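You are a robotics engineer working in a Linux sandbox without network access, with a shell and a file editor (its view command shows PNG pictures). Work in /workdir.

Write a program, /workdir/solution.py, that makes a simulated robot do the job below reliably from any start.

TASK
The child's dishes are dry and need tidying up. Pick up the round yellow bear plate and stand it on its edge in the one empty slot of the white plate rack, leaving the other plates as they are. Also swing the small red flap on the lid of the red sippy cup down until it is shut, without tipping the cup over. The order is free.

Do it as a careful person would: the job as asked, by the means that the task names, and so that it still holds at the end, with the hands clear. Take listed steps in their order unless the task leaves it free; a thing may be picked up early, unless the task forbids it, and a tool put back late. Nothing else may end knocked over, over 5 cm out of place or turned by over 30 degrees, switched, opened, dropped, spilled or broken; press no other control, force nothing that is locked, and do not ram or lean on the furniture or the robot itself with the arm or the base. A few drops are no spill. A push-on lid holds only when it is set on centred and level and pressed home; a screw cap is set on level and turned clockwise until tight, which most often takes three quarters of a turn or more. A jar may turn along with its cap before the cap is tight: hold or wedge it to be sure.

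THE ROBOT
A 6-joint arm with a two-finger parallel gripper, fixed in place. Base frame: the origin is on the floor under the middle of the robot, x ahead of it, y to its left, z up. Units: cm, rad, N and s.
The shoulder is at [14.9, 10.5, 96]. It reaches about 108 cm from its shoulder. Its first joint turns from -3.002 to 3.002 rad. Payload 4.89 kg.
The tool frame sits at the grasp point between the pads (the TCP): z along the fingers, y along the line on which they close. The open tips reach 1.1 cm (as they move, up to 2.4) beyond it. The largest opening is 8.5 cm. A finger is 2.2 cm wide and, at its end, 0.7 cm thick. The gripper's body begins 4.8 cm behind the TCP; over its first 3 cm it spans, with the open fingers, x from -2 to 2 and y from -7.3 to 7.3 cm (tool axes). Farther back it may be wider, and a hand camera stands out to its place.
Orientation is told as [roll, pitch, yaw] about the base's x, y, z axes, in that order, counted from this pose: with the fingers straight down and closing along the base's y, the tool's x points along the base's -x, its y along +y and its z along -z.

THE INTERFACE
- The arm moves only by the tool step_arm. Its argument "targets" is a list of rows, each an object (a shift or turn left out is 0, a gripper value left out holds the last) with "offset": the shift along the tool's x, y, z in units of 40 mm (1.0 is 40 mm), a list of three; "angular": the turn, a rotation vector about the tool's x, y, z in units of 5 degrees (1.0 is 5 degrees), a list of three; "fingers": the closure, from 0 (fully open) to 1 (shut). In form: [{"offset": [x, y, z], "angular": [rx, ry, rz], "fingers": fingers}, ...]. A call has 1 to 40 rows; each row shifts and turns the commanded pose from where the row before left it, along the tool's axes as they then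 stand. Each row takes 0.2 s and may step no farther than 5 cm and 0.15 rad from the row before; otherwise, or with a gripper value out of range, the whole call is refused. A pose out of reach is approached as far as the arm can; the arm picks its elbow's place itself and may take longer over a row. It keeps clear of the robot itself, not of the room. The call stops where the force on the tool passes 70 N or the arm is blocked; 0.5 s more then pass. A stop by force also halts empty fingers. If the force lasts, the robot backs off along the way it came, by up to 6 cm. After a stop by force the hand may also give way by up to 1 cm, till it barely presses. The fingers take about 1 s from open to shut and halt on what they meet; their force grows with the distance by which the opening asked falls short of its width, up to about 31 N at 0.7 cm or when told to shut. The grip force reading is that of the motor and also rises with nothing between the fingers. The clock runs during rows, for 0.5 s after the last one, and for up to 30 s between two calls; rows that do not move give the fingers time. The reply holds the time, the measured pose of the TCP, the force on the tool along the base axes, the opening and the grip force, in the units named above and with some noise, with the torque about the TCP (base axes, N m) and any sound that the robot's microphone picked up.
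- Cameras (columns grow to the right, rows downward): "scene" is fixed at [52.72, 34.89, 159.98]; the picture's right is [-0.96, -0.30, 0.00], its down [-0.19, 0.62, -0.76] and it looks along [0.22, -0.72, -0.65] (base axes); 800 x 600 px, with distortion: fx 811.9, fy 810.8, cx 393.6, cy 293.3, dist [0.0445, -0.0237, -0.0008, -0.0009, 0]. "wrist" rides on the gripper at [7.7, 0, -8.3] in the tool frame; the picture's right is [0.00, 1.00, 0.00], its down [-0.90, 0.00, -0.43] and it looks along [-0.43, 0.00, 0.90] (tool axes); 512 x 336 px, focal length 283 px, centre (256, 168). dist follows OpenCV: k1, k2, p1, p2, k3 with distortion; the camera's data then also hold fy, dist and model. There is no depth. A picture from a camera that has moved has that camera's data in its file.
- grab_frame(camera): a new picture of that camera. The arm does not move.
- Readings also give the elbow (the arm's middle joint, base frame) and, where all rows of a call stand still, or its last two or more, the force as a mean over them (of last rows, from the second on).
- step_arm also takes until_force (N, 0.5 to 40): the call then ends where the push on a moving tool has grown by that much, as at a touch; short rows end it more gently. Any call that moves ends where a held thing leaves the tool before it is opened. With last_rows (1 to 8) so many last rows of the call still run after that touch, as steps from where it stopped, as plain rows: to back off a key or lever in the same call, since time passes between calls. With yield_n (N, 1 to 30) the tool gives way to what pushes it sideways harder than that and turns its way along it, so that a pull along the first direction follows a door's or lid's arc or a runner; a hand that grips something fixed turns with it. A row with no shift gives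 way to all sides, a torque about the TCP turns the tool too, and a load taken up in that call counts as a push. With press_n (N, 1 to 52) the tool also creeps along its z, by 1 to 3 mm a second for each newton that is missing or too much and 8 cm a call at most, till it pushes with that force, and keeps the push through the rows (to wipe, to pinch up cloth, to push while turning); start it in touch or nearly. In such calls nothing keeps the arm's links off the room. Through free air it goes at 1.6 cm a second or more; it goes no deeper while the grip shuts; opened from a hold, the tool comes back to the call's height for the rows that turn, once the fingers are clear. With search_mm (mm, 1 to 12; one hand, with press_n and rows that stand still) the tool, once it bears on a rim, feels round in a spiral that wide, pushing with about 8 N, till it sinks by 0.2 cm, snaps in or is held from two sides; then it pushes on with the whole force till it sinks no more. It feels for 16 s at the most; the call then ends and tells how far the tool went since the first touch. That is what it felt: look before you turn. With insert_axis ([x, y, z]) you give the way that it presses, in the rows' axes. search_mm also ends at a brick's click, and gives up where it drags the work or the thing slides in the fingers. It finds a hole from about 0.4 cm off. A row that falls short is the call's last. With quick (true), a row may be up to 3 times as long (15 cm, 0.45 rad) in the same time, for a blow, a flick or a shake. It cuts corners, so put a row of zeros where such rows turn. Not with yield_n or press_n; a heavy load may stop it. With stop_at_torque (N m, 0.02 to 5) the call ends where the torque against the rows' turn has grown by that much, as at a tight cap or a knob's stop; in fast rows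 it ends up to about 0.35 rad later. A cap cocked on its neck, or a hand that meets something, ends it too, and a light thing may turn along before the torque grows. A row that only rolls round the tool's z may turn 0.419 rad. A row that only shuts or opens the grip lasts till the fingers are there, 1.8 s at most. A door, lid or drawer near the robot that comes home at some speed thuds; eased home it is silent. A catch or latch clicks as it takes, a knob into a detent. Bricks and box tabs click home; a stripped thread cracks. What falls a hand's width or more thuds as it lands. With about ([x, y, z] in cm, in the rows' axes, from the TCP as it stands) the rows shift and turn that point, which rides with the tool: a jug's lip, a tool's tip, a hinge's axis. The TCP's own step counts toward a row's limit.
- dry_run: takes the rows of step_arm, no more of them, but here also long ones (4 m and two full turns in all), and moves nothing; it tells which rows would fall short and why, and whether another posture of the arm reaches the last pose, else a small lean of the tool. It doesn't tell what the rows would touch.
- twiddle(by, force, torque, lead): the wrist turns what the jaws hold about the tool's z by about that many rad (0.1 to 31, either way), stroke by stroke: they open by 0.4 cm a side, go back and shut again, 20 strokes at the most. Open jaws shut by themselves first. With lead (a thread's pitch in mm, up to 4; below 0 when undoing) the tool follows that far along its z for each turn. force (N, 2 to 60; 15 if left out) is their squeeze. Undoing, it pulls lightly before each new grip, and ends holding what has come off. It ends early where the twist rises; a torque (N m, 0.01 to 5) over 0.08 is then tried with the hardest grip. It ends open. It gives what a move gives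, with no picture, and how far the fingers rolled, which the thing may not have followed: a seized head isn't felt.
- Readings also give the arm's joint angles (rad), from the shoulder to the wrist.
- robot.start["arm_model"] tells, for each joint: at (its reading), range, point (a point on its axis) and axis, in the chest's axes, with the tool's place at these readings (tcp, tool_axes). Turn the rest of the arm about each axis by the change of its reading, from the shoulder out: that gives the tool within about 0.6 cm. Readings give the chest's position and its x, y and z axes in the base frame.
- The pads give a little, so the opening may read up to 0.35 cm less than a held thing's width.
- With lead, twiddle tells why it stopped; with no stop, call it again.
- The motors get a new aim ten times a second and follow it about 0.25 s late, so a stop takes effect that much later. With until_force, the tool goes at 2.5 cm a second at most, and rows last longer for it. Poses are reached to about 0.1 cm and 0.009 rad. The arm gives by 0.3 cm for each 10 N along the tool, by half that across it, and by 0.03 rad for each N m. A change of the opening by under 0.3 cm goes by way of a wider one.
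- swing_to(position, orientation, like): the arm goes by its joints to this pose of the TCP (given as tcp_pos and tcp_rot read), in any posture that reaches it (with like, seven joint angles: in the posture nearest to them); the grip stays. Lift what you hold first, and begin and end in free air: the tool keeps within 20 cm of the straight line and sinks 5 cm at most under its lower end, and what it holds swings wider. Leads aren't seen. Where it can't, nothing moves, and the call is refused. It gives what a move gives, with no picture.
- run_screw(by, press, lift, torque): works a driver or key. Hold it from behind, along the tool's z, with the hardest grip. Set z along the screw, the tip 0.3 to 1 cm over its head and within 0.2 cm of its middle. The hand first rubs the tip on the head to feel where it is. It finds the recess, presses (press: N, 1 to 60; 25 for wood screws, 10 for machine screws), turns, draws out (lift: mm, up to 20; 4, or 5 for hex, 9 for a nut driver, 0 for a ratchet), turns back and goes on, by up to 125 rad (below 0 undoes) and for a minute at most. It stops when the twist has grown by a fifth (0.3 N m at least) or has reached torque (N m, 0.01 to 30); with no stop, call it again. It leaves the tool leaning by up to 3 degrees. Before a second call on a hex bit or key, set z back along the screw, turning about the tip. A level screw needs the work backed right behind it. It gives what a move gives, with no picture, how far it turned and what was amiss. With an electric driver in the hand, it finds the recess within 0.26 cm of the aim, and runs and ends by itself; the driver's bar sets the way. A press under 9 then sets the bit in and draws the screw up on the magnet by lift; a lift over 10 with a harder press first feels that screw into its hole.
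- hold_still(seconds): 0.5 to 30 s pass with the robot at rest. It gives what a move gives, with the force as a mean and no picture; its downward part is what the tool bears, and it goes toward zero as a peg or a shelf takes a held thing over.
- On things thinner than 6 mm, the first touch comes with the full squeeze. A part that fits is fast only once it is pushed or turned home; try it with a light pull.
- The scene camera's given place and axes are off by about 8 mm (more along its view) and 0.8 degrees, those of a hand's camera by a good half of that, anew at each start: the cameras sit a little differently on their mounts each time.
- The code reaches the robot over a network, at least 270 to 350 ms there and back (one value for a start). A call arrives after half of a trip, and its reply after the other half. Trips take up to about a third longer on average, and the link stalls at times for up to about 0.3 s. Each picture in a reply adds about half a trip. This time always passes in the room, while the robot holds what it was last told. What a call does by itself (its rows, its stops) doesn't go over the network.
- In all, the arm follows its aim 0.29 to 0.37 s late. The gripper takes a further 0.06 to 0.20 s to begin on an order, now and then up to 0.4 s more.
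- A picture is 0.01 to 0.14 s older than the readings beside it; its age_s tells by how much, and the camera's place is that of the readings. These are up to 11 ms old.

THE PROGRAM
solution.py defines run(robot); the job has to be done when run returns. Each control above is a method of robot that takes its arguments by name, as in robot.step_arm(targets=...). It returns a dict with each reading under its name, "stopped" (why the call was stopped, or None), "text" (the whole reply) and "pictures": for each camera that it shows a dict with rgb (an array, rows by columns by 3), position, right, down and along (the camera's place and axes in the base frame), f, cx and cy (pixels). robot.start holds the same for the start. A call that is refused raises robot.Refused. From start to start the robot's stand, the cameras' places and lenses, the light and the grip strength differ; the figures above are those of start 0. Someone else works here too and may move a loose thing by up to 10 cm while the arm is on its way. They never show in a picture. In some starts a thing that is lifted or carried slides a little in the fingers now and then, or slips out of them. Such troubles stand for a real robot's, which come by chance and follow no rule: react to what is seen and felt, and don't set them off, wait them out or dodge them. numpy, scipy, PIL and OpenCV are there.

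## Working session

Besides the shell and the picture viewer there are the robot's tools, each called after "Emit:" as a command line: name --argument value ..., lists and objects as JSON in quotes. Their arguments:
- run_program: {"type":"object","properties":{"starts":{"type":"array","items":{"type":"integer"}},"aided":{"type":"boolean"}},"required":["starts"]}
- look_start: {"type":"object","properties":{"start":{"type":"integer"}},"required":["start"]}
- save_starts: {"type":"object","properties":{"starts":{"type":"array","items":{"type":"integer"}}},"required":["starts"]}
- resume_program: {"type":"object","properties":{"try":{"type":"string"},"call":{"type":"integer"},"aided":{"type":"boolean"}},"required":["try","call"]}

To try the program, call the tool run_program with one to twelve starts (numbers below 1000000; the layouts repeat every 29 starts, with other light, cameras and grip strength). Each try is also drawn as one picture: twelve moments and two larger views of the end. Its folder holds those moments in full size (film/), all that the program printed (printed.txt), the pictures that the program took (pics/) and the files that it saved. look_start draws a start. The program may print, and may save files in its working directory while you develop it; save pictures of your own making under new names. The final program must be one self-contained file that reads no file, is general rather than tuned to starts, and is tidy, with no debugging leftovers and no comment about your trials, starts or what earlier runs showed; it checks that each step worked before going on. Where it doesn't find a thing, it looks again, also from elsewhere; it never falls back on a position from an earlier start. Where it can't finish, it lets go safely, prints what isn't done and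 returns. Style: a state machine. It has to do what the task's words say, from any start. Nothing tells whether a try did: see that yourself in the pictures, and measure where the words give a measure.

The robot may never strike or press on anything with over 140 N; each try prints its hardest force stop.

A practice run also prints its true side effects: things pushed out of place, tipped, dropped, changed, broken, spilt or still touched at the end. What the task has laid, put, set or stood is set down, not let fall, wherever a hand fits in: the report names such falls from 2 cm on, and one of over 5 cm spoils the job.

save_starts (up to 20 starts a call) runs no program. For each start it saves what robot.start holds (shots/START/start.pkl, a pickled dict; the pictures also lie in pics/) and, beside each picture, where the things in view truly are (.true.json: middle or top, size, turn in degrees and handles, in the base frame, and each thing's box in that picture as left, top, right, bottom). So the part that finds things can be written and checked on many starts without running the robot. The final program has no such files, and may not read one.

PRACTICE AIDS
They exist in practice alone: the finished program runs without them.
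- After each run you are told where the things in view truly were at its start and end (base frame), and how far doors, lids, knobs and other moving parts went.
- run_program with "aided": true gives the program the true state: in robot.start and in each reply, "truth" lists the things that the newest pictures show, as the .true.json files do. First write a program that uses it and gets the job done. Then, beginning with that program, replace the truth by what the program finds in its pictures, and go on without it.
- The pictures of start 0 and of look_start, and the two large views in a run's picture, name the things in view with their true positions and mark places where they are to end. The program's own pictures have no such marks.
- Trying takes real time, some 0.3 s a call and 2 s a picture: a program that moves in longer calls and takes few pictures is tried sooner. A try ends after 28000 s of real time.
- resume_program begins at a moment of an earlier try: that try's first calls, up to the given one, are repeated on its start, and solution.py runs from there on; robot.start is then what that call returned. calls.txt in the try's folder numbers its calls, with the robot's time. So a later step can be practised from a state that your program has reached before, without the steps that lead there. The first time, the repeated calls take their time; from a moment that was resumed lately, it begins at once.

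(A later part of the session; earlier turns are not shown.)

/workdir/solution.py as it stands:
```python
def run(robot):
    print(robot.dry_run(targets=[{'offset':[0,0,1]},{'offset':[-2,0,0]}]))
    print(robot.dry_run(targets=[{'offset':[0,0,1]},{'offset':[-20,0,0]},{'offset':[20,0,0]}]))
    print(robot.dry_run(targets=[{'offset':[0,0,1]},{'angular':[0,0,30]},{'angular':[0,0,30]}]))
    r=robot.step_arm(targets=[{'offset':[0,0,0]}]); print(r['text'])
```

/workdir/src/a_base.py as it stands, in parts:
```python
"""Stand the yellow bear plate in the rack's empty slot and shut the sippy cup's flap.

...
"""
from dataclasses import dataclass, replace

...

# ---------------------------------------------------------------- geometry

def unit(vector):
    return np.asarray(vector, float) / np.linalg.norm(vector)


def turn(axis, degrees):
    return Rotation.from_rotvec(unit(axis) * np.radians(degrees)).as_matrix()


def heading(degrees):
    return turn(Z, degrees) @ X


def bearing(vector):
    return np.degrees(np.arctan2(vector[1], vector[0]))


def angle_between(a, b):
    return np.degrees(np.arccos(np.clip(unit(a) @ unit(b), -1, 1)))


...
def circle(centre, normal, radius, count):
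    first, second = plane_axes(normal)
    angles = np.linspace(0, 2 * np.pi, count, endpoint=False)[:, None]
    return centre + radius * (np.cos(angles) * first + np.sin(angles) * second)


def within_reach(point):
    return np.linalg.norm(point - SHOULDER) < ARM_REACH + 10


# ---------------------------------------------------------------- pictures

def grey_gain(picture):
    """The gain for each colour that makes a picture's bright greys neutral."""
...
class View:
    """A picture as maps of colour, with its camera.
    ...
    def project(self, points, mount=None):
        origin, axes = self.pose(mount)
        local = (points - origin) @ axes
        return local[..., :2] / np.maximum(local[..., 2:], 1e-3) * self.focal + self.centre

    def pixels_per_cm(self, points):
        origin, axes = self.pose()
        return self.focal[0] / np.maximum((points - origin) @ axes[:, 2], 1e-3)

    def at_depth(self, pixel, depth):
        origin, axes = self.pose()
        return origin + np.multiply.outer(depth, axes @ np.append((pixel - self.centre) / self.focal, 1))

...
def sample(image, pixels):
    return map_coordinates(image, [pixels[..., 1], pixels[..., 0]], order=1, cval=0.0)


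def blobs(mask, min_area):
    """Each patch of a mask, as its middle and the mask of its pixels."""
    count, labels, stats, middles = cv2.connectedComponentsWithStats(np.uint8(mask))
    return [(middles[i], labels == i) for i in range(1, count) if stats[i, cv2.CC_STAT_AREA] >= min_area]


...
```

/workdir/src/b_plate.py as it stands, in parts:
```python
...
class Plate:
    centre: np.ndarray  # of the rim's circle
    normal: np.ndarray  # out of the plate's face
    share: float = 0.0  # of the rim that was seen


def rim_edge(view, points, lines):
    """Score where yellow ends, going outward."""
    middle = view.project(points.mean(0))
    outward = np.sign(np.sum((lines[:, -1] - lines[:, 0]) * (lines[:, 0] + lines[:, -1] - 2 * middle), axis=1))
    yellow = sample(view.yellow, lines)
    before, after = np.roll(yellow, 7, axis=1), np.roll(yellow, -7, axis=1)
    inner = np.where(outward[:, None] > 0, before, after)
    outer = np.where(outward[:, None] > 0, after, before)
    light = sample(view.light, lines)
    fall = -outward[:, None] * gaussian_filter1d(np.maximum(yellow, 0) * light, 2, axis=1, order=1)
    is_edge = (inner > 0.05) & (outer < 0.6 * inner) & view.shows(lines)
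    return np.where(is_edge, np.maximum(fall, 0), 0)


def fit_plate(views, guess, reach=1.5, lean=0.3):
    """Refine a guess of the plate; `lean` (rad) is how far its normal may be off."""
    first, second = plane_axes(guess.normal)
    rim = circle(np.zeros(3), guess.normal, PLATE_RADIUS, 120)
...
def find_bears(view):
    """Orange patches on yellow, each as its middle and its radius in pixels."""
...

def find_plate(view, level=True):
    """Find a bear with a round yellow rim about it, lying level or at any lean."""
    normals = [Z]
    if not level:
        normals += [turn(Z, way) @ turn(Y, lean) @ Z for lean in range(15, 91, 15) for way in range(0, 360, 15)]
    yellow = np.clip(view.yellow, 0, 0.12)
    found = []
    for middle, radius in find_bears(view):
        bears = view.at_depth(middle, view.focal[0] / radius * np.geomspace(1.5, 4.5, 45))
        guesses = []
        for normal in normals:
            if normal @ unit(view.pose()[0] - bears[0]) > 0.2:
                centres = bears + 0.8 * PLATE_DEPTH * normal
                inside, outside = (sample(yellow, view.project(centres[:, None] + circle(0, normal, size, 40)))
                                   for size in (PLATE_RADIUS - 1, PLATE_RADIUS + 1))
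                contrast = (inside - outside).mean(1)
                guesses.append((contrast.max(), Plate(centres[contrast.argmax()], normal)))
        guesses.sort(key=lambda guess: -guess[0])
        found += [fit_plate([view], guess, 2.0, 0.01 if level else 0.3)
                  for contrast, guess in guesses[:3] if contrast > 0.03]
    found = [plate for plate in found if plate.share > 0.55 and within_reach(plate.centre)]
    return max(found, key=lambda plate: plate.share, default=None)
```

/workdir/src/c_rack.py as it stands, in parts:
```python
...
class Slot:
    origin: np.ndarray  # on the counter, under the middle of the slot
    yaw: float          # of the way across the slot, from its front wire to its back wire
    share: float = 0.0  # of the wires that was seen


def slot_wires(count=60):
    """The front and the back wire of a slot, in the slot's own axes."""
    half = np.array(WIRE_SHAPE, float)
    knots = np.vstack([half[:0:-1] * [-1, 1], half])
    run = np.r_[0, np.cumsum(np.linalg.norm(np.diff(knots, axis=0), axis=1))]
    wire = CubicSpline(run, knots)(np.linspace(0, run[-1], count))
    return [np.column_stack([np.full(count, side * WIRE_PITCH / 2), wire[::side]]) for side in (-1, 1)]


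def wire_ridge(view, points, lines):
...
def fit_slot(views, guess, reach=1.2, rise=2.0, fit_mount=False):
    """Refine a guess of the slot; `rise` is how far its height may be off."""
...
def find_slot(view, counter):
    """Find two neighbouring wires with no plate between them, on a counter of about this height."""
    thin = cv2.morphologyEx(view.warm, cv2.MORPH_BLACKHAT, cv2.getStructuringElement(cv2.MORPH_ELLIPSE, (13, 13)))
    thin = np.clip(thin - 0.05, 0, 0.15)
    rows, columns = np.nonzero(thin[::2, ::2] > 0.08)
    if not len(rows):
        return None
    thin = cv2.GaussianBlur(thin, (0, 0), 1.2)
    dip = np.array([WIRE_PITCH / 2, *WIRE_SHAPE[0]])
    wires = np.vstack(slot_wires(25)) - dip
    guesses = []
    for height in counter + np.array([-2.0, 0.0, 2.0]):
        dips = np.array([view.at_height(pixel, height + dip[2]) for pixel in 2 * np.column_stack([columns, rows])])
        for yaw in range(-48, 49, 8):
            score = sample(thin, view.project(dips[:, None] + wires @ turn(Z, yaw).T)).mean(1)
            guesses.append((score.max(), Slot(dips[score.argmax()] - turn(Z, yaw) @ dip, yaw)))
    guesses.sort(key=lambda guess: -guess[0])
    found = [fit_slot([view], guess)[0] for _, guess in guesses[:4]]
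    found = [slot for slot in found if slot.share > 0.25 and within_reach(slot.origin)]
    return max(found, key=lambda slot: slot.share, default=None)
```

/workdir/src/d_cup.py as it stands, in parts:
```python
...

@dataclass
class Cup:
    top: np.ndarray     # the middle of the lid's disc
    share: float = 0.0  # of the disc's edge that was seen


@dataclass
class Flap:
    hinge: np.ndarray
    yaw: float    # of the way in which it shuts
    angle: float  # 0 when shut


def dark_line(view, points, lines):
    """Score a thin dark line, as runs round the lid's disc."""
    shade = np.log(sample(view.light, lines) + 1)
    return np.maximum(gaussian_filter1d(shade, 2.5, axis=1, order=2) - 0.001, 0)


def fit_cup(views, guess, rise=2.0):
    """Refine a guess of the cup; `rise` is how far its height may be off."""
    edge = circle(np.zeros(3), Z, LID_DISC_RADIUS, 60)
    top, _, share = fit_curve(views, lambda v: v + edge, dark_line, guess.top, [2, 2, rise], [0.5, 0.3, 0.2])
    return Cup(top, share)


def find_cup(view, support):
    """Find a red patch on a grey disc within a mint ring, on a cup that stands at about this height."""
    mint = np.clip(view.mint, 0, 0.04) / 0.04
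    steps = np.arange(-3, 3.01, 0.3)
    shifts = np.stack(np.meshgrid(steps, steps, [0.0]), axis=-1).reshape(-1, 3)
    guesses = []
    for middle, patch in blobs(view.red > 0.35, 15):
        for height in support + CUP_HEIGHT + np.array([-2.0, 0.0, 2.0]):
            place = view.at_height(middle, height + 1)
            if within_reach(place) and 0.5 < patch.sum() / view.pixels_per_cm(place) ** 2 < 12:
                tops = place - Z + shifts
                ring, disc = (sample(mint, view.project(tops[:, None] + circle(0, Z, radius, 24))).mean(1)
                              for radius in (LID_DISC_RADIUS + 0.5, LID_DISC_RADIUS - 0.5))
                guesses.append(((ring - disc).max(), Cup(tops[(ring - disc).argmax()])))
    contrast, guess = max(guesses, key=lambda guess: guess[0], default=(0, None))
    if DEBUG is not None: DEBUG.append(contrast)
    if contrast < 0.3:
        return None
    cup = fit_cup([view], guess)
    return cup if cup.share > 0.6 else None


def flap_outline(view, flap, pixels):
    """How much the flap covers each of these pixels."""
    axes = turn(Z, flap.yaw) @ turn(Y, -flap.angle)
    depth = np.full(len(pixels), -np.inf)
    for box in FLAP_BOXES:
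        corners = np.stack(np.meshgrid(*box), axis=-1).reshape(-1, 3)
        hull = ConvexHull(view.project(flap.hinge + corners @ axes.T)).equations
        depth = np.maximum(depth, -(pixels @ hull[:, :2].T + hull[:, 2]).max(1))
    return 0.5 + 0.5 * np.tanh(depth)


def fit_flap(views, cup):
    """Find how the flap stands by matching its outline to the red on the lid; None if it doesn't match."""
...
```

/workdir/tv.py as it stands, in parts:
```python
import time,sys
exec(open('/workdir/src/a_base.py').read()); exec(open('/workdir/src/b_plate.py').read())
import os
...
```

```bash
cd /workdir && python - <<'E'
s=open('src/a_base.py').read()
i=s.index('from dataclasses'); j=s.index('# ---------------------------------------------------------------- geometry')
s=s[:i]+'''from collections import Counter
from dataclasses import dataclass
from enum import Enum, auto

import cv2
import numpy as np
from scipy.interpolate import CubicSpline
from scipy.ndimage import gaussian_filter1d, map_coordinates
from scipy.optimize import least_squares
from scipy.spatial import ConvexHull, cKDTree
from scipy.spatial.transform import Rotation

X, Y, Z = np.eye(3)

# The robot. What belongs to the hand is given in the tool's axes.
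SHOULDER = np.array([14.9, 10.5, 96.0])
ARM_REACH = 108.0
FINGERS_DOWN = np.diag([-1.0, 1.0, -1.0])
FULL_OPENING = 8.5
FINGER_TIP = 2.35
FINGER_WIDTH = 2.2
CAMERA_PLACE = np.array([7.7, 0.0, -8.3])
CAMERA_AXES = np.array([[0.0, 1.0, 0.0], [-0.903, 0.0, -0.429], [-0.429, 0.0, 0.903]]).T
HAND_BALLS = np.array([  # x, y, z, radius
    (0, -1.5, 1, 1.3), (0, 1.5, 1, 1.3), (0, -2.5, -2.3, 2), (0, 2.5, -2.3, 2), (0, -4.2, -6.3, 2), (0, 4.2, -6.3, 2),
    (0, 0, -9, 3.8), (0, 0, -14, 3.8), (0, 0, -19, 4.5), (0, 0, -24, 6), (-3.8, 0, -10, 2), (7.4, 0, -9.7, 2.4)])

# The plate: a flat floor with a straight wall that rises to the rim.
PLATE_RADIUS = 9.43
PLATE_FOOT_RADIUS = 7.3
PLATE_DEPTH = 2.1
PLATE_WALL_SLOPE = 42.0

# The rack: M-shaped wires; half of one as (sideways, height over the counter).
WIRE_SHAPE = [(0, 8.4), (1.2, 8.6), (2.1, 9.2), (2.65, 10.2), (2.85, 11.5), (2.9, 13), (3.2, 14.3),
              (4.3, 14.85), (5.2, 14.5), (6.2, 13.7), (7.0, 12.4), (7.4, 11), (7.5, 9)]
WIRE_PITCH = 4.3
WIRE_WIDTH = 0.55
RACK_SLOTS = 5
SEAT_HEIGHT = 11.1  # of the middle of a plate that stands in a slot

# The cup, from the middle of the grey disc on its lid, with x the way in which the flap shuts.
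CUP_HEIGHT = 9.9
CUP_RADIUS = 4.4
CUP_HANDLE_REACH = 7.0
LID_DISC_RADIUS = 3.35
FLAP_HINGE = np.array([0.76, 0.0, 0.67])
FLAP_BOXES = [((-0.27, 2.08), (-1.3, 1.3), (0.0, 0.35)), ((2.08, 2.6), (-0.7, 0.7), (0.0, 0.08))]
FLAP_SHUT_ANGLE = 8.0

# The grip on the plate's wall.
GRIP_OPENING = 3.2
TIP_ON_GROUND = 0.45  # height of the lower pad's edge when its finger touches the ground
CARRY_TILT = 90.0 - PLATE_WALL_SLOPE  # of the plate when the fingers point straight down

MAX_VISITS = 6  # of any one state


'''+s[j:]
s=s.replace('''def within_reach(point):''','''def eased(count):
    """Shares of a way that begin and end slowly."""
    return (1 - np.cos(np.linspace(0, np.pi, count + 1)[1:])) / 2


def within_reach(point):''')
s=s.replace('''

# ---------------------------------------------------------------- pictures''','''

@dataclass
class Pose:
    at: np.ndarray
    axes: np.ndarray

    def shifted(self, shift):
        return Pose(self.at + shift, self.axes)

    def turned(self, rotation, about):
        return Pose(about + rotation @ (self.at - about), rotation @ self.axes)

    def backed_off(self, distance):
        return self.shifted(-distance * self.axes[:, 2])

    def rotation_to(self, other):
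        return Rotation.from_matrix(self.axes.T @ other.axes).as_rotvec()

    def toward(self, other, share):
        return Pose(self.at + share * (other.at - self.at),
                    self.axes @ Rotation.from_rotvec(share * self.rotation_to(other)).as_matrix())


# ---------------------------------------------------------------- pictures''')
open('src/a_base.py','w').write(s)

s=open('src/b_plate.py').read()
s=s.replace('''    share: float = 0.0  # of the rim that was seen
''','''    share: float = 0.0  # of the rim that was seen

    @property
    def tilt(self):
        return angle_between(self.normal, Z)

    def outline(self):
        return np.vstack([circle(self.centre, self.normal, PLATE_RADIUS, 36),
                          circle(self.centre - PLATE_DEPTH * self.normal, self.normal, PLATE_FOOT_RADIUS, 36)])

    def carried(self, old, new):
        """The plate after the hand that holds it went from one pose to another."""
        rotation = new.axes @ old.axes.T
        return Plate(new.at + rotation @ (self.centre - old.at), rotation @ self.normal, self.share)


def best_seen(things, least_share):
    return max((thing for thing in things if thing and thing.share > least_share),
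               key=lambda thing: thing.share, default=None)
''')
i=s.index("def find_plate")
s=s[:i]+'''def guess_plates(view, bear, normals):
    """The likeliest plates about a bear, among those that face one of these ways."""
    middle, radius = bear
    yellow = np.clip(view.yellow, 0, 0.12)
    places = view.at_depth(middle, view.focal[0] / radius * np.geomspace(1.5, 4.5, 45))
    guesses = []
    for normal in normals:
        if normal @ unit(view.pose()[0] - places[0]) > 0.2:
            centres = places + 0.8 * PLATE_DEPTH * normal
            inside, outside = (sample(yellow, view.project(centres[:, None] + circle(0, normal, size, 40)))
                               for size in (PLATE_RADIUS - 1, PLATE_RADIUS + 1))
            contrast = (inside - outside).mean(1)
            guesses.append((contrast.max(), Plate(centres[contrast.argmax()], normal)))
    guesses.sort(key=lambda guess: -guess[0])
    return [plate for contrast, plate in guesses[:6] if contrast > 0.03 and within_reach(plate.centre)]


def find_plate(views):
    """Find a bear with a round yellow rim about it: lying level or, failing that, at any tilt."""
    bears = [(view, bear) for view in views for bear in find_bears(view)]
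    level = [fit_plate(views, guess, 2.0, 0.01) for view, bear in bears for guess in guess_plates(view, bear, [Z])]
    if best_seen(level, 0.85):
        return best_seen(level, 0.85)
    normals = [turn(Z, way) @ turn(Y, tilt) @ Z for tilt in range(10, 91, 16) for way in range(0, 360, 15)]
    tilted = [fit_plate(views, guess, 2.0) for view, bear in bears for guess in guess_plates(view, bear, normals)]
    return best_seen(level + tilted, 0.55)
'''
open('src/b_plate.py','w').write(s)

s=open('src/c_rack.py').read()
s=s.replace('''    share: float = 0.0  # of the wires that was seen
''','''    share: float = 0.0  # of the wires that was seen

    def place(self, local):
        return self.origin + np.asarray(local, float) @ turn(Z, self.yaw).T

    def outline(self):
        """Points on the rack, taken to hold a plate in every slot behind this one."""
        corners = [(x, y, 2.5) for x in np.arange(-4, RACK_SLOTS * WIRE_PITCH, 1.5) for y in (-8.5, 8.5)]
        plates = [circle(np.array([slot * WIRE_PITCH - 1.2, 0, SEAT_HEIGHT]), X, PLATE_RADIUS + 0.4, 36)
                  for slot in range(1, RACK_SLOTS + 1)]
        return self.place(np.vstack(slot_wires(30) + plates + [corners]))
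''')
s=s.replace('''    found = [fit_slot([view], guess)[0] for _, guess in guesses[:4]]
    found = [slot for slot in found if slot.share > 0.25 and within_reach(slot.origin)]
    return max(found, key=lambda slot: slot.share, default=None)
''','''    return best_seen([fit_slot([view], guess)[0] for _, guess in guesses[:4] if within_reach(guess.origin)], 0.45)
''')
open('src/c_rack.py','w').write(s)

s=open('src/d_cup.py').read()
s=s.replace('''    share: float = 0.0  # of the disc's edge that was seen
''','''    handles: float      # the bearing of one handle; the other is opposite
    share: float = 0.0  # of the disc's edge that was seen

    def outline(self):
        depths = np.arange(0.5, CUP_HEIGHT, 1.5)
        body = [circle(self.top - depth * Z, Z, CUP_RADIUS, 20) for depth in depths]
        handles = [self.top - depth * Z + side * CUP_HANDLE_REACH * heading(self.handles)
                   for depth in depths[1:-1] for side in (-1, 1)]
        return np.vstack(body + handles + [circle(self.top + 2.8 * Z, Z, 1.5, 8)])
''')
s=s.replace("return Cup(top, share)","return Cup(top, guess.handles, share)")
i=s.index("def find_cup"); j=s.index("def flap_outline")
s=s[:i]+'''def find_cup(view, grounds):
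    """Find a red patch on a grey disc within a mint ring, on a cup that stands at one of these heights."""
    mint = np.clip(view.mint, 0, 0.04) / 0.04
    steps = np.arange(-3, 3.01, 0.3)
    shifts = np.stack(np.meshgrid(steps, steps, [0.0]), axis=-1).reshape(-1, 3)
    guesses = []
    for middle, patch in blobs(view.red > 0.35, 15):
        for place in view.at_height(middle, grounds + CUP_HEIGHT + 1):
            if within_reach(place) and 0.5 < patch.sum() / view.pixels_per_cm(place) ** 2 < 12:
                tops = place - Z + shifts
                ring, disc = (sample(mint, view.project(tops[:, None] + circle(0, Z, radius, 24))).mean(1)
                              for radius in (LID_DISC_RADIUS + 0.5, LID_DISC_RADIUS - 0.5))
                guesses.append(((ring - disc).max(), tops[(ring - disc).argmax()]))
    contrast, top = max(guesses, key=lambda guess: guess[0], default=(0, None))
    if contrast < 0.3:
        return None
    bows = np.array([(side * reach, 0, -depth) for side in (-1, 1)
                     for reach, depth in ((5.4, 2.2), (6.0, 2.5), (6.5, 3.0), (6.6, 4.0), (6.6, 5.0))])
    handles = max(range(0, 180, 4), key=lambda yaw: sample(mint, view.project(top + bows @ turn(Z, yaw).T)).sum())
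    guess = Cup(top, handles)
    return best_seen([fit_cup([view], guess)], 0.6) or guess


'''+s[j:]
open('src/d_cup.py','w').write(s)
E
cat > src/e_arm.py <<'E'


# ---------------------------------------------------------------- moving

class Hindered(Exception):
    """A move that should have been free did not arrive."""


class Arm:
    def __init__(self, robot):
        self.robot = robot
        self.read(robot.start)

    def read(self, reply):
        self.pose = Pose(np.array(reply['tcp_pos'], float),
                         Rotation.from_euler('xyz', reply['tcp_rot']).as_matrix() @ FINGERS_DOWN)
        self.opening = reply['width']

    def rows(self, path, step, swing):
        """Rows that lead through the path, each within `step` cm and `swing` rad."""
        rows, pose = [], self.pose
        for goal in path:
            shift, rotation = goal.at - pose.at, pose.rotation_to(goal)
            count = max(1, int(np.ceil(max(np.linalg.norm(shift) / step, np.linalg.norm(rotation) / swing))))
            rows += [{'offset': (shift @ pose.toward(goal, i / count).axes / count / 4).tolist(),
                      'angular': (np.degrees(rotation) / count / 5).tolist()} for i in range(count)]
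            pose = goal
        return rows

    def can_follow(self, path):
        return 'would fall short' not in self.robot.dry_run(targets=self.rows(path, 100.0, 3.2))['text']

    def follow(self, path, step=4.0, opening=None, touch=None):
        """Follow a path, with `touch` (N) only till that force is met. True if the hand got to its end."""
        rows = self.rows(path, step, 0.14)
        if opening is not None:
            rows[0]['fingers'] = 1 - opening / FULL_OPENING
        options = {'until_force': touch} if touch else {}
        for first in range(0, len(rows), 40):
            reply = self.robot.step_arm(targets=rows[first:first + 40], **options)
            self.read(reply)
            if reply['stopped']:
                return False
        return np.linalg.norm(self.pose.at - path[-1].at) < 1.0

    def go(self, path, **options):
        if not self.follow(path, **options):
            raise Hindered('the hand did not get through')

    def set_fingers(self, opening):
        self.read(self.robot.step_arm(targets=[{'fingers': 1 - opening / FULL_OPENING}]))

    @property
    def pinches_wall(self):
        return 0.12 < self.opening < 1.0


def camera_pose(eye, target, down):
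    """The hand's pose from which its camera, at `eye`, looks at `target` with `down` low in the picture."""
    along = unit(target - eye)
    down = unit(down - along * (along @ down))
    axes = Rotation.from_matrix(np.column_stack([np.cross(down, along), down, along]) @ CAMERA_AXES.T).as_matrix()
    return Pose(eye - axes @ CAMERA_PLACE, axes)


def hand_clearance(obstacles, path):
    balls = np.array([pose.at + HAND_BALLS[:, :3] @ pose.axes.T for pose in path])
    return (obstacles.query(balls)[0] - HAND_BALLS[:, 3]).min()


def wall_axes(inward, normal, side):
    """The hand's axes for pinching the wall where `inward` leads to the plate's middle.

    `side` is 1 for the camera on the hand's right and -1 for its left.
    """
    along = turn(np.cross(normal, inward), PLATE_WALL_SLOPE) @ inward
    across = side * np.cross(inward, normal)
    return np.column_stack([across, np.cross(along, across), along])


def carry_axes(yaw, tilt, side):
    """The hand's axes for holding the plate by its top, its face tilted toward the bearing `yaw`."""
    return turn(Z, yaw) @ turn(Y, tilt) @ wall_axes(X, Z, side)


def rocking(pose, plate, axes, ground):
    """Turn the hand to these axes with the plate's lowest edge just over the ground.

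    A plate held level would pry itself out of the fingers; this way its far edge can rest.
    """
    path = []
    for share in np.linspace(0, 1, 21)[1:]:
        turned = pose.toward(Pose(pose.at, axes), share)
        moved = plate.carried(pose, turned)
        gap = 0.05 + 0.45 * min(1, moved.tilt / CARRY_TILT) ** 2
        path.append(turned.shifted((ground + gap - moved.outline()[:, 2].min()) * Z))
    return path


def over_slot(pose, plate, slot, ahead, height):
    """The hand's pose that holds the plate upright at this height, so far ahead of the slot."""
    face = -heading(slot.yaw)
    upright = pose.turned(Rotation.align_vectors([face], [plate.normal])[0].as_matrix(), plate.centre)
    return upright.shifted(slot.place([-ahead - PLATE_DEPTH / 2 - 0.05, 0, height]) - plate.centre)


@dataclass
class Grasp:
    """A way to take the plate by its wall and bring it upright to the rack."""
    plate: Plate
    inward: np.ndarray
    side: int
    rise_first: float  # the higher, the more the hand rises before it goes sideways

    def pose(self, radius, height, opening=GRIP_OPENING):
        """The hand with its lower pad's edge at this radius and this height over the plate's underside."""
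        axes = wall_axes(self.inward, self.plate.normal, self.side)
        edge = self.plate.centre - radius * self.inward + (height - PLATE_DEPTH) * self.plate.normal
        return Pose(edge - FINGER_TIP * axes[:, 2] - self.side * opening / 2 * axes[:, 1], axes)

    def beside(self, height):
        return self.pose(PLATE_RADIUS + 1.8, TIP_ON_GROUND + height)

    def around(self, height=0.2, opening=GRIP_OPENING):
        return self.pose(PLATE_FOOT_RADIUS - 0.4, TIP_ON_GROUND + height, opening)

    def hover(self):
        return self.beside(15.0).shifted(-5 * self.inward)

    def route(self, pose, plate, slot):
        """From the grip on, as three paths: tip the plate up, lift it clear, turn it to face the rack's front."""
        ahead = self.inward + self.plate.normal * -self.inward[2]
        final_yaw = slot.yaw - 180 * self.side
        yaw = final_yaw + self.side * ((self.side * (bearing(ahead) - final_yaw) + 90) % 360 - 90)
        tilt = max(CARRY_TILT, self.plate.tilt)
        tipping = rocking(pose, plate, carry_axes(yaw, tilt, self.side), plate.outline()[:, 2].min())
        start = tipping[-1]
        flank = np.sign((plate.centre - slot.origin) @ heading(slot.yaw + 90))
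        spot = slot.place([-3, 24 * flank, 35.5])
        spot[2] = max(spot[2], start.at[2] + 4)
        lifting = [start.shifted((spot - start.at) * [t ** self.rise_first, t ** self.rise_first, t])
                   for t in eased(16)]
        turning = [Pose(spot, carry_axes(yaw + t * (final_yaw - yaw), tilt + t * (90 - tilt), self.side))
                   for t in eased(36)]
        return tipping, lifting, turning


def ranked_grasps(plate, slot, obstacles):
    """The grasps that keep clear of the obstacles, best first, each with the main poses of its way."""
    ranked = []
    for yaw in range(-180, 180, 8):
        inward = unit(np.cross(heading(yaw + 90), plate.normal) + 1e-6 * heading(yaw))
        for side, rise_first in ((1, 4.0), (-1, 4.0), (1, 1.3), (-1, 1.3)):
            grasp = Grasp(plate, inward, side, rise_first)
            grip = grasp.around(opening=0.5)
            if inward[2] > 0.05 or grip.axes[0, 2] < 0.25 * np.linalg.norm(grip.axes[:2, 2]) - 0.2 * -inward[2]:
                continue
            tipping, lifting, turning = grasp.route(grip, plate, slot)
            coming = [grasp.hover(), grasp.beside(8), grasp.beside(3), grasp.beside(0), grasp.around()]
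            going = tipping[7::4] + lifting[3::2] + turning[5::6]
            rims = np.array([plate.carried(grip, pose).outline() for pose in going])
            clearance = min(hand_clearance(obstacles, coming + going), obstacles.query(rims)[0].min())
            merit = min(clearance, 2.5) - 0.012 * abs(bearing(grip.axes[:, 2])) - 6 * inward[2] + 0.1 * rise_first
            if clearance > 0.3:
                held = plate.carried(grip, turning[-1])
                seating = [over_slot(turning[-1], held, slot, 0, SEAT_HEIGHT + rise) for rise in (17, 0)]
                ranked.append((merit, grasp, coming + going + seating))
    ranked.sort(key=lambda entry: -entry[0])
    return [entry[1:] for entry in ranked]
E
cat > src/f_job.py <<'E'


# ---------------------------------------------------------------- the job

class State(Enum):
    SURVEY = auto()
    MEASURE_SLOT = auto()
    PLAN_GRASP = auto()
    APPROACH = auto()
    GRIP = auto()
    LIFT = auto()
    CHECK_SLOT = auto()
    INSERT = auto()
    RELEASE = auto()
    CHECK_PLATE = auto()
    PUT_BACK = auto()
    WITHDRAW = auto()
    CHECK_FLAP = auto()
    SHUT_FLAP = auto()
    FINISH = auto()


class Job:
    """The state machine: each state is the method of its name, which returns the next state."""

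    def __init__(self, robot):
        self.robot = robot
        self.arm = Arm(robot)
        self.gains = {}
        self.mount = np.zeros(6)
        self.mat = None
        self.plate = self.slot = self.cup = self.flap = None
        self.grasp = self.way_back = None
        self.grip_pose = None  # the hand's pose that goes with self.plate while the plate is held
        self.to_do = ['plate', 'flap']
        self.not_done = []

    def run(self):
        visits = Counter()
        state = State.SURVEY
        while state is not State.FINISH:
            visits[state] += 1
            if visits[state] > MAX_VISITS:
                visits.clear()
                state = self.give_up(f'too many attempts at {state.name}')
                continue
            try:
                state = getattr(self, state.name.lower())()
            except (Hindered, self.robot.Refused) as trouble:
                print(f'{state.name}: {trouble}')
                state = State.PUT_BACK if self.holding and state is not State.PUT_BACK else State.WITHDRAW
        self.finish()

    def give_up(self, reason):
        if not self.to_do:
            return State.FINISH
        self.not_done.append((self.to_do.pop(0), reason))
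        return State.PUT_BACK if self.holding else State.WITHDRAW

    def next_part(self):
        if not self.to_do:
            return State.FINISH
        return State.CHECK_FLAP if self.to_do[0] == 'flap' and self.cup else State.SURVEY

    # ------------------------------------------------------------ looking and travelling

    def look(self, camera='wrist'):
        picture = self.robot.grab_frame(camera=camera)['pictures'][camera]
        if camera not in self.gains:
            self.gains[camera] = grey_gain(picture)
        return View(picture, self.gains[camera], self.mount if camera == 'wrist' else np.zeros(6))

    def obstacles(self, things):
        return cKDTree(np.vstack([thing.outline() for thing in things if thing] + [np.zeros(3)]))

    def travel(self, goal, opening=FULL_OPENING):
        """Go through free air, in an arc where the straight way passes close to something."""
        obstacles = self.obstacles([self.plate, self.slot, self.cup])
        start = self.arm.pose
        arcs = [[start.toward(goal, t).shifted(height * np.sin(np.pi * t) * Z) for t in np.linspace(0, 1, 9)[1:]]
                for height in (0, 5, 10)]
        path = max(arcs, key=lambda arc: min(hand_clearance(obstacles, arc[:-1]), 3.0))
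        self.arm.go([goal] if path is arcs[0] else path, opening=opening)

    def look_from(self, eye, target, down=X, opening=FULL_OPENING):
        self.travel(camera_pose(eye, target, down), opening)
        return self.look()

    def look_at_slot(self, flank):
        """Look into the slot from ahead (0) or a flank (1 or -1), with the camera rolled differently for each."""
        eye = self.slot.place([-21.5, 1.5 * abs(flank) + 10.5 * flank, 29.5])
        return self.look_from(eye, self.slot.place([1, 0, 10]), heading(self.slot.yaw - 90 * flank))

    def spot_cup(self, views):
        """Bring the cup's place up to date from the first of these views that shows it."""
        grounds = SHOULDER[2] + np.arange(-24.0, 8, 2) if self.mat is None else self.mat + np.array([-2.0, 0, 2])
        cup = next(filter(None, (find_cup(view, grounds) for view in views)), None)
        self.cup = cup or self.cup
        return cup

    @property
    def holding(self):
        return self.grip_pose is not None and self.arm.pinches_wall

    def held_plate(self):
        return self.plate.carried(self.grip_pose, self.arm.pose)

    def measure_held(self, view):
        """See where the plate sits in the hand now, as it may have slid. True if its rim was seen."""
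        held = self.held_plate()
        guesses = [Plate(held.centre + slide * self.arm.pose.axes[:, 2], held.normal) for slide in (0, -0.6, 0.7, 1.4)]
        seen = best_seen([fit_plate([view], guess, reach, 0.15) for guess in guesses for reach in (0.8, 2.0)], 0.4)
        if seen:
            self.plate, self.grip_pose = seen, self.arm.pose
        return seen is not None

    def carry(self, path, **options):
        """Follow a path with the plate. False if the plate has left the hand."""
        arrived = self.arm.follow(path, **options)
        if self.holding and not arrived:
            raise Hindered('the plate did not get through')
        if not self.holding:
            print('The plate slipped out of the fingers.')
        return self.holding

    # ------------------------------------------------------------ states: finding things

    def survey(self):
        """Look over the counter, from one place after another, till all that is needed has been seen."""
        wants_plate = self.to_do[0] == 'plate'
        scene = self.look('scene')
        glimpse = find_plate([scene]) if wants_plate else None
        self.plate = None if wants_plate else self.plate
        spots = [glimpse.centre] if glimpse else []
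        spots += [SHOULDER + 75 * heading(way) - 6 * Z for way in (-20, 0, -40, 20)]
        views, cup = [], None
        for spot in spots:
            views.append(self.look_from(spot + [-37, 0, 44], spot - 5 * X))
            if wants_plate:
                self.plate = self.plate or find_plate(views[-1:])
                if self.plate and self.mat is None:
                    self.mat = self.plate.outline()[:, 2].min()
                if self.mat is not None:
                    self.slot = self.slot or best_seen([find_slot(view, self.mat) for view in views], 0)
            cup = cup or self.spot_cup(views[-1:] + [scene])
            if wants_plate and self.plate and self.slot:
                return State.CHECK_PLATE if self.stands_in_slot(self.plate, 3.0) else State.MEASURE_SLOT
            if cup and not wants_plate:
                return State.CHECK_FLAP
        missing = 'cup' if not wants_plate else 'empty slot' if self.plate else 'plate'
        return self.give_up(f'the {missing} was not to be seen')

    def measure_slot(self):
        """Measure the slot closely, and with it how the camera sits on the hand."""
        if self.mount.any():
            return State.PLAN_GRASP
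        views = [self.look_at_slot(flank) for flank in (1, 0, -1)]
        slot, mount = fit_slot(views, self.slot, 1.5, fit_mount=True)
        if slot.share < 0.65:
            self.slot = find_slot(views[-1], self.mat)
            return State.MEASURE_SLOT if self.slot else State.SURVEY
        self.slot, self.mount = slot, mount
        return State.PLAN_GRASP

    # ------------------------------------------------------------ states: the plate

    def plan_grasp(self):
        """Measure the plate and choose where on its rim to take it."""
        aim = self.plate.centre
        views = [self.look_from(aim + [-24, side, 31], aim - 2 * X) for side in (-5, 5)]
        self.plate = find_plate(views)
        self.spot_cup(views[::-1])
        if self.plate is None:
            return State.SURVEY
        if np.linalg.norm(self.plate.centre - aim) > 6:
            return State.PLAN_GRASP
        for grasp, path in ranked_grasps(self.plate, self.slot, self.obstacles([self.slot, self.cup]))[:40]:
            if self.arm.can_follow(path):
                self.grasp = grasp
                return State.APPROACH
        print('There is no clear way to take the plate as it lies.')
        return State.SURVEY

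    def plate_lies_as_planned(self, view):
        seen = fit_plate([view], self.plate, 1.0, 0.02)
        return seen.share > 0.45 and np.linalg.norm(seen.centre - self.plate.centre) < 0.8

    def approach(self):
        """Bring the open fingers down beside the rim, watching that nothing has been moved."""
        self.travel(self.grasp.hover(), GRIP_OPENING)
        view, cup = self.look(), self.cup
        if not self.plate_lies_as_planned(view):
            return State.PLAN_GRASP
        if self.spot_cup([view, self.look('scene')]) and cup and np.linalg.norm((self.cup.top - cup.top)[:2]) > 3.5:
            return State.PLAN_GRASP
        self.arm.go([self.grasp.beside(2.5)], touch=4)
        return State.GRIP if self.plate_lies_as_planned(self.look()) else State.WITHDRAW

    def grip(self):
        """Feel for the mat, slide the lower finger under the wall and shut the upper one on it."""
        arm, grasp = self.arm, self.grasp
        arm.go([grasp.beside(0.7)], step=0.5, touch=4)
        if self.plate.tilt < 3 and not arm.follow([grasp.beside(-0.5)], step=0.15, touch=3):
            grasp.plate.centre[2] += arm.pose.at[2] - grasp.beside(0).at[2]
        for height in (0.2, 0.35):
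            arm.follow([arm.pose.shifted((grasp.beside(height).at - arm.pose.at) @ self.plate.normal
                                         * self.plate.normal)])
            if arm.follow([grasp.around(height)], step=0.4, touch=8):
                break
        short = (grasp.around().at - arm.pose.at) @ grasp.inward
        if short > 1.5:
            return State.WITHDRAW
        for opening in (1.8, 0.7):
            arm.follow([grasp.around(height, opening).shifted(-short * grasp.inward)], opening=opening)
        arm.set_fingers(0.0)
        self.grip_pose = arm.pose
        return State.LIFT if self.holding and self.measure_held(self.look()) else State.WITHDRAW

    def lift(self):
        """Tip the plate up on its far edge, lift it and turn it to face the way the other plates do."""
        tipping, lifting, turning = self.grasp.route(self.arm.pose, self.held_plate(), self.slot)
        self.way_back = [self.arm.pose]
        for path in (tipping, lifting, turning):
            if not self.carry(path):
                return State.WITHDRAW
            self.way_back = path[::-1] + self.way_back
        return State.CHECK_SLOT

    def check_slot(self):
        """From ahead of the rack, see that the slot is still where it was, and still empty."""
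        for ahead in (11, 16):
            goal = over_slot(self.arm.pose, self.held_plate(), self.slot, ahead, SEAT_HEIGHT + 17)
            if not self.carry([self.arm.pose.toward(goal, t) for t in eased(14)]):
                return State.WITHDRAW
            view = self.look()
            self.measure_held(view)
            seen = fit_slot([view], self.slot, 0.8, 0.05)[0]
            if seen.share > 0.4:
                self.slot = seen if np.linalg.norm(seen.origin - self.slot.origin) > 0.3 else self.slot
                return State.INSERT
            moved = find_slot(view, self.slot.origin[2])
            if moved:
                moved.origin[2] = self.slot.origin[2]
                self.slot = fit_slot([view], moved, 1.5, 0.05)[0]
                return State.CHECK_SLOT
        self.slot, self.mount = None, np.zeros(6)
        return State.PUT_BACK

    def insert(self):
        """Lower the plate between the wires till it meets the bottom of the slot."""
        arm = self.arm

        def at_height(rise):
            return over_slot(arm.pose, self.held_plate(), self.slot, 0, SEAT_HEIGHT + rise)

        if not self.carry([arm.pose.toward(at_height(16), t) for t in eased(8)]):
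            return State.WITHDRAW
        self.measure_held(self.look())
        if arm.follow([at_height(15), at_height(2)], step=0.5, touch=4):
            arm.follow([at_height(-2)], step=0.2, touch=4)
        if not self.holding:
            return State.WITHDRAW
        if self.held_plate().centre[2] < self.slot.origin[2] + SEAT_HEIGHT + 1.3:
            return State.RELEASE
        print('The plate met something on its way into the slot.')
        return State.CHECK_SLOT if self.carry([arm.pose.shifted(at_height(17).at[2] * Z - arm.pose.at[2] * Z)],
                                              step=1.0) else State.WITHDRAW

    def release(self):
        """Lean the plate back toward the wire behind it, let go and draw the fingers off."""
        foot = self.held_plate().centre - PLATE_RADIUS * Z
        self.arm.follow([self.arm.pose.turned(turn(heading(self.slot.yaw + 90), 4), foot)], step=0.3, touch=3)
        self.arm.set_fingers(1.7)
        self.plate, self.grip_pose = self.held_plate(), None
        self.arm.go([self.arm.pose.backed_off(7)], step=1.0)
        return State.CHECK_PLATE

    def stands_in_slot(self, plate, tolerance):
        middle = plate.centre - PLATE_DEPTH / 2 * plate.normal
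        return (np.all(np.abs(middle - self.slot.place([0, 0, SEAT_HEIGHT])) < tolerance)
                and angle_between(plate.normal, -heading(self.slot.yaw)) < 20)

    def check_plate(self):
        expected = Plate(self.slot.place([-0.5, 0, SEAT_HEIGHT]), turn(Z, self.slot.yaw) @ turn(Y, 5) @ -X)
        for flank in (0, 1):
            seen = fit_plate([self.look_at_slot(flank)], expected, 2.0, 0.2)
            if seen.share > 0.55 and self.stands_in_slot(seen, 1.5):
                self.plate = seen
                self.to_do.remove('plate')
                return self.next_part()
        return State.SURVEY

    def put_back(self):
        """Take the plate back along its way and lay it down where it was."""
        arm = self.arm
        top, *_, start = self.way_back
        if len(self.way_back) > 1:
            self.carry([arm.pose.shifted(max(0, top.at[2] - arm.pose.at[2]) * Z)], step=1.5)
            self.carry([arm.pose.toward(top, t) for t in eased(14)] + self.way_back[:-25])
        self.measure_held(self.look())
        ground = self.grasp.plate.outline()[:, 2].min()
        for pose in rocking(arm.pose, self.held_plate(), start.axes, ground)[::19]:
            arm.follow([pose], step=0.5, touch=8)
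        return State.WITHDRAW

    def withdraw(self):
        """Open the fingers a little, and draw them back the way they point."""
        self.grip_pose = None
        if self.arm.opening < 1.2:
            self.arm.set_fingers(1.2)
        clear = self.arm.pose.backed_off(7)
        self.arm.follow([clear], step=1.0, touch=15)
        self.arm.follow([clear.shifted([-5, 0, 6])], step=2.0)
        return self.next_part()

    # ------------------------------------------------------------ states: the flap

    def check_flap(self):
        """Measure the cup and how its flap stands."""
        aim = self.cup.top
        views = [self.look_from(aim + eye, aim, opening=0.0) for eye in ([-12, -7, 22], [-13, 5, 18])]
        if not self.spot_cup(views[::-1]):
            return State.SURVEY
        cup = fit_cup(views, self.cup)
        self.flap = fit_flap(views, cup) if cup.share > 0.6 and np.linalg.norm(cup.top - aim) < 4 else None
        if self.flap is None:
            return State.CHECK_FLAP
        self.cup = cup
        if self.flap.angle > FLAP_SHUT_ANGLE:
            return State.SHUT_FLAP
        self.to_do.remove('flap')
        return self.next_part()

    def shut_flap(self):
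        """With shut fingers, sweep the flap over from behind and press it lightly onto the spout."""
        arm, flap = self.arm, self.flap
        for lean in (0, 15, 30):
            axes = turn(Y, -lean) @ turn(Z, (flap.yaw + 90) % 180 - 90) @ FINGERS_DOWN
            base = flap.hinge - FINGER_TIP * axes[:, 2] + FINGER_WIDTH / 2 * np.sin(np.radians(lean)) * Z
            above, behind, past, pressed = (Pose(base + along * heading(flap.yaw) + height * Z, axes) for along, height
                                            in ((-3.4, 6.5), (-3.4, 1.25), (1.15, 1.2), (1.45, -0.5)))
            if arm.can_follow([above, behind, past, pressed]):
                break
        else:
            return self.give_up('the flap is out of reach')
        self.travel(above, opening=0.0)
        seen = fit_cup([self.look()], self.cup, 0.1)
        if seen.share > 0.5 and np.linalg.norm(seen.top - self.cup.top) < 0.5:
            if arm.follow([behind], step=0.5, touch=3) and arm.follow([past], step=0.5, touch=3):
                arm.follow([pressed], step=0.2, touch=4)
            arm.go([arm.pose.shifted((above.at[2] - arm.pose.at[2]) * Z)], step=2.0)
        return State.CHECK_FLAP

    def finish(self):
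        """Take the hand clear and tell how the job stands."""
        self.arm.follow([self.arm.pose.shifted([-12, 0, 8])], step=3.0)
        parts = {'plate': 'the yellow plate does not stand in the rack', 'flap': "the sippy cup's flap is not shut"}
        for part, reason in self.not_done:
            print(f'Not done: {parts[part]} ({reason}).')
        if not self.not_done:
            print("Done: the yellow plate stands in the rack and the sippy cup's flap is shut.")


def run(robot):
    Job(robot).run()
E
cat > src/z_dev.py <<'E'


# ================= development wrapper (never part of the final file)
import pickle as _pk, time as _tm, traceback as _tb
np.set_printoptions(precision=2, suppress=True, linewidth=200)
class _Spy:
    def __init__(s, r):
        s.r = r; s.start = r.start; s.Refused = r.Refused; s.log = []; s.f = open('moves.txt', 'w', buffering=1); s.state = ''; s.T = {}
    def __getattr__(s, name):
        def call(**kw):
            rep = getattr(s.r, name)(**kw); s.log.append((s.state, rep))
            if name == 'step_arm':
                print('  ', len(s.log), len(kw['targets']), kw.get('until_force', ''), rep['tcp_pos'], 'F', rep['contact_force'], 'w', rep['width'], 't', rep['time_s'], (rep['stopped'] or '')[:60], rep.get('heard', ''), 'REACH' if 'reach' in rep['text'] else '', file=s.f)
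            elif name == 'dry_run': print('  ', len(s.log), 'dry', rep['text'][:90], file=s.f)
            else:
                print('  ', len(s.log), 'pic', kw, file=s.f)
                for t in rep.get('truth', []):
                    n = t['name']
                    if n in ('yellow bear plate', 'sippy cup flap', 'front plate rack slot', 'sippy cup lid'):
                        pos = np.array(t.get('centre', t.get('top')))
                        if n not in s.T or abs(pos - s.T[n]).max() > .15: print('      TRUTH', n, pos, t.get('yaw'), t.get('tilt'), t.get('now'), file=s.f)
                        s.T[n] = pos
            return rep
        return call
def _wrap(name):
    f = getattr(Job, name)
    def g(self):
        spy = self.robot; spy.state = name; print(name.upper(), file=spy.f); t = _tm.process_time()
        out = f(self)
        p = self.plate and (self.held_plate() if self.grip_pose else self.plate)
        print('   ->', out and out.name, 'cpu %.1f' % (_tm.process_time() - t), 'plate', p and (p.centre - p.normal, p.normal, round(p.share, 2)), 'slot', self.slot and (self.slot.origin, round(self.slot.yaw, 1), round(self.slot.share, 2)),
              'cup', self.cup and (self.cup.top, self.cup.handles, round(self.cup.share, 2)), 'flap', self.flap and np.array([self.flap.yaw, self.flap.angle]),
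              'grasp', self.grasp and (round(bearing(self.grasp.inward)), self.grasp.side, self.grasp.rise_first), file=spy.f)
        return out
    setattr(Job, name, g)
for _s in State: _wrap(_s.name.lower())
def run(robot):
    spy = _Spy(robot); job = Job(spy)
    try:
        if 'prepare' in globals(): prepare(job)
        job.run()
    finally: _pk.dump(spy.log, open('log.pkl', 'wb'))
E
cat > build.sh <<'E'
#!/bin/bash
cd /workdir; cat src/a_base.py src/b_plate.py src/c_rack.py src/d_cup.py src/e_arm.py src/f_job.py > clean.py
if [ "$1" = final ]; then cp clean.py solution.py; else cat clean.py src/z_dev.py $1 > solution.py; fi
python -c "import ast;ast.parse(open('solution.py').read())"
E
chmod +x build.sh; ./build.sh
python - <<'E'
import time,numpy as np
exec(open('/workdir/clean.py').read())
pl=Plate(np.array([88.7,-16.1,90.9]),Z); sl=Slot(np.array([74.7,-35.9,88]),0); cup=Cup(np.array([76.8,-2.6,98.7]),94)
t=time.time(); ob=cKDTree(np.vstack([sl.outline(),cup.outline()])); G=ranked_grasps(pl,sl,ob); print(time.time()-t,len(G))
for g,p in G[:8]: print(round(bearing(g.inward)),g.side,g.rise_first,len(p),round(hand_clearance(ob,p[:-2]),2))
E
```

```text
1.1900990009307861 10
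-4 1 1.3 24 2.3
-4 1 4.0 24 2.3
4 1 4.0 24 1.15
4 -1 4.0 24 1.21
4 1 1.3 24 1.15
4 -1 1.3 24 1.21
-12 1 4.0 24 0.65
12 -1 4.0 24 2.33
```

```bash
cd /workdir && sed -i 's/for yaw in range(-180, 180, 8):/for yaw in range(-180, 180, 6):/' src/e_arm.py && ./build.sh
```

```text
(no output)
```

Emit:
run_program --starts '[12,39]' --aided true

```text
start 12: the program ran to its end; ended at 178 s after 81 calls; force stops 0; side effects: none; picture: runs/012_start12/film.png
truly, at the start (base frame, cm): yellow bear plate middle [89.0, -16.0, 89.9], turned -90.0 degrees; front plate rack slot top [74.7, -35.9, 89.7], turned -90.0 degrees; sippy cup flap middle [76.6, -2.6, 100.1], turned to 110.0 degrees (shut 0.0, open 120.0); heater temperature dial middle [79.8, 48.5, 143.0], turned to 0.0 degrees (shut -45.0, open 45.0)
truly, at the end (base frame, cm): yellow bear plate middle [89.4, -15.8, 89.9], turned -91.0 degrees; front plate rack slot top [74.7, -35.9, 89.7], turned -90.0 degrees; sippy cup flap middle [75.2, -2.8, 99.3], turned to -0.0 degrees (shut 0.0, open 120.0); sippy cup lid middle [76.8, -2.6, 95.1], turned -86.0 degrees; red sippy cup middle [76.8, -2.6, 93.2], turned -86.0 degrees; tap spout middle [93.5, 14.1, 116.5], turned to 0.0 degrees (shut -35.0, open 75.0); drying rack rod middle [82.3, 1.4, 88.4], turned to 0.0 degrees (shut -60.0, open 75.0); drying rack rod middle [82.3, -0.4, 88.4], turned to -0.0 degrees (shut -60.0, open 75.0); drying rack rod middle [82.3, 3.3, 88.4], turned to -0.0 degrees (shut -60.0, open 75.0); drying rack rod middle [82.3, -2.3, 88.4], turned to 0.0 degrees (shut -60.0, open 75.0); drying rack rod middle [82.3, 5.1, 88.4], turned to -0.0 degrees (shut -60.0, open 75.0); drying rack rod middle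 [82.3, -4.2, 88.4], turned to -0.0 degrees (shut -60.0, open 75.0); drying rack rod middle [82.3, -6.0, 88.4], turned to -0.0 degrees (shut -60.0, open 75.0); drying rack rod middle [82.3, -7.9, 88.4], turned to 0.0 degrees (shut -60.0, open 75.0); drying rack rod middle [82.3, -9.7, 88.4], turned to 0.0 degrees (shut -60.0, open 75.0); roll-up drying rack middle [82.3, -11.6, 88.4], turned -90.0 degrees
truly, parts that move: sippy cup flap turns from 0 (shut) to 120 (open) degrees: 110 at the start, -0 to 110 on the way, -0 at the end; heater temperature dial turns from -45 (shut) to 45 (open) degrees: 0 at the start, 0 to 0 on the way, 0 at the end; drying rack rod turns from -60 (shut) to 75 (open) degrees: -0 at the start, -0 to -0 on the way, 0 at the end; drying rack rod turns from -60 (shut) to 75 (open) degrees: 0 at the start, 0 to 0 on the way, -0 at the end; drying rack rod turns from -60 (shut) to 75 (open) degrees: 0 at the start, 0 to 0 on the way, 0 at the end; drying rack rod turns from -60 (shut) to 75 (open) degrees: -0 at the start, -0 to -0 on the way, 0 at the end; drying rack rod turns from -60 (shut) to 75 (open) degrees: 0 at the start, 0 to 0 on the way, 0 at the end; drying rack rod turns from -60 (shut) to 75 (open) degrees: 0 at the start, 0 to 0 on the way, -0 at the end
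SURVEY: the hand did not get through
SURVEY: the hand did not get through
SURVEY: the hand did not get through
SURVEY: the hand did not get through
SURVEY: the hand did not get through
Not done: the yellow plate does not stand in the rack (too many attempts at SURVEY).

start 39: the program ran to its end; ended at 79 s after 49 calls; force stops 0; side effects: none; picture: runs/012_start39/film.png
truly, at the start (base frame, cm): yellow bear plate middle [94.0, -11.0, 89.9], turned -90.0 degrees; front plate rack slot top [79.7, -30.9, 89.7], turned -90.0 degrees; sippy cup flap middle [81.6, 2.4, 100.1], turned to 110.0 degrees (shut 0.0, open 120.0); sippy cup lid middle [81.8, 2.4, 95.1], turned -86.0 degrees; red sippy cup middle [81.8, 2.4, 93.2], turned -86.0 degrees; drying rack rod middle [87.3, 4.6, 88.4], turned to 0.0 degrees (shut -60.0, open 75.0); drying rack rod middle [87.3, 6.4, 88.4], turned to 0.0 degrees (shut -60.0, open 75.0); drying rack rod middle [87.3, 2.7, 88.4], turned to -0.0 degrees (shut -60.0, open 75.0); drying rack rod middle [87.3, 8.3, 88.4], turned to -0.0 degrees (shut -60.0, open 75.0); drying rack rod middle [87.3, 0.9, 88.4], turned to 0.0 degrees (shut -60.0, open 75.0); drying rack rod middle [87.3, 10.1, 88.4], turned to 0.0 degrees (shut -60.0, open 75.0); drying rack rod middle [87.3, -1.0, 88.4], turned to -0.0 degrees (shut -60.0, open 75.0); drying rack rod middle [87.3, -2.9, 88.4], turned to 0.0 degrees (shut -60.0, open 75.0); drying rack rod middle [87.3, -4.7, 88.4], turned to 0.0 degrees (shut -60.0, open 75.0); roll-up drying rack middle [87.3, -6.6, 88.4], turned -90.0 degrees; drying rack rod middle [87.3, -8.4, 88.4], turned to -0.0 degrees (shut -60.0, open 75.0)
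truly, at the end (base frame, cm): yellow bear plate middle [94.0, -11.0, 89.9], turned -90.0 degrees; front plate rack slot top [79.7, -30.9, 89.7], turned -90.0 degrees; sippy cup flap middle [80.2, 2.3, 99.3], turned to -0.0 degrees (shut 0.0, open 120.0); sippy cup lid middle [81.8, 2.4, 95.1], turned -86.0 degrees; red sippy cup middle [81.8, 2.4, 93.2], turned -86.0 degrees; tap spout middle [98.5, 19.2, 116.5], turned to 0.0 degrees (shut -35.0, open 75.0); drying rack rod middle [87.3, 6.4, 88.4], turned to 0.0 degrees (shut -60.0, open 75.0); drying rack rod middle [87.3, 4.6, 88.4], turned to -0.0 degrees (shut -60.0, open 75.0); drying rack rod middle [87.3, 8.3, 88.4], turned to -0.0 degrees (shut -60.0, open 75.0); drying rack rod middle [87.3, 2.7, 88.4], turned to 0.0 degrees (shut -60.0, open 75.0); drying rack rod middle [87.3, 10.1, 88.4], turned to 0.0 degrees (shut -60.0, open 75.0); drying rack rod middle [87.3, 0.9, 88.4], turned to 0.0 degrees (shut -60.0, open 75.0); drying rack rod middle [87.3, -1.0, 88.4], turned to -0.0 degrees (shut -60.0, open 75.0); drying rack rod middle [87.3, -2.9, 88.4], turned to -0.0 degrees (shut -60.0, open 75.0); drying rack rod middle [87.3, -4.7, 88.4], turned to 0.0 degrees (shut -60.0, open 75.0); roll-up drying rack middle [87.3, -6.6, 88.4], turned -90.0 degrees
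truly, parts that move: sippy cup flap turns from 0 (shut) to 120 (open) degrees: 110 at the start, -0 to 110 on the way, -0 at the end; drying rack rod turns from -60 (shut) to 75 (open) degrees: 0 at the start, 0 to 0 on the way, -0 at the end; drying rack rod turns from -60 (shut) to 75 (open) degrees: 0 at the start, 0 to 0 on the way, 0 at the end; drying rack rod turns from -60 (shut) to 75 (open) degrees: -0 at the start, -0 to -0 on the way, 0 at the end; drying rack rod turns from -60 (shut) to 75 (open) degrees: -0 at the start, -0 to -0 on the way, -0 at the end; drying rack rod turns from -60 (shut) to 75 (open) degrees: 0 at the start, 0 to 0 on the way, 0 at the end; drying rack rod turns from -60 (shut) to 75 (open) degrees: 0 at the start, 0 to 0 on the way, 0 at the end; drying rack rod turns from -60 (shut) to 75 (open) degrees: -0 at the start, -0 to -0 on the way, -0 at the end
SURVEY: the hand did not get through
SURVEY: the hand did not get through
SURVEY: the hand did not get through
SURVEY: the hand did not get through
SURVEY: the hand did not get through
SURVEY: the hand did not get through
SURVEY: the hand did not get through
Not done: the yellow plate does not stand in the rack (too many attempts at SURVEY).
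```

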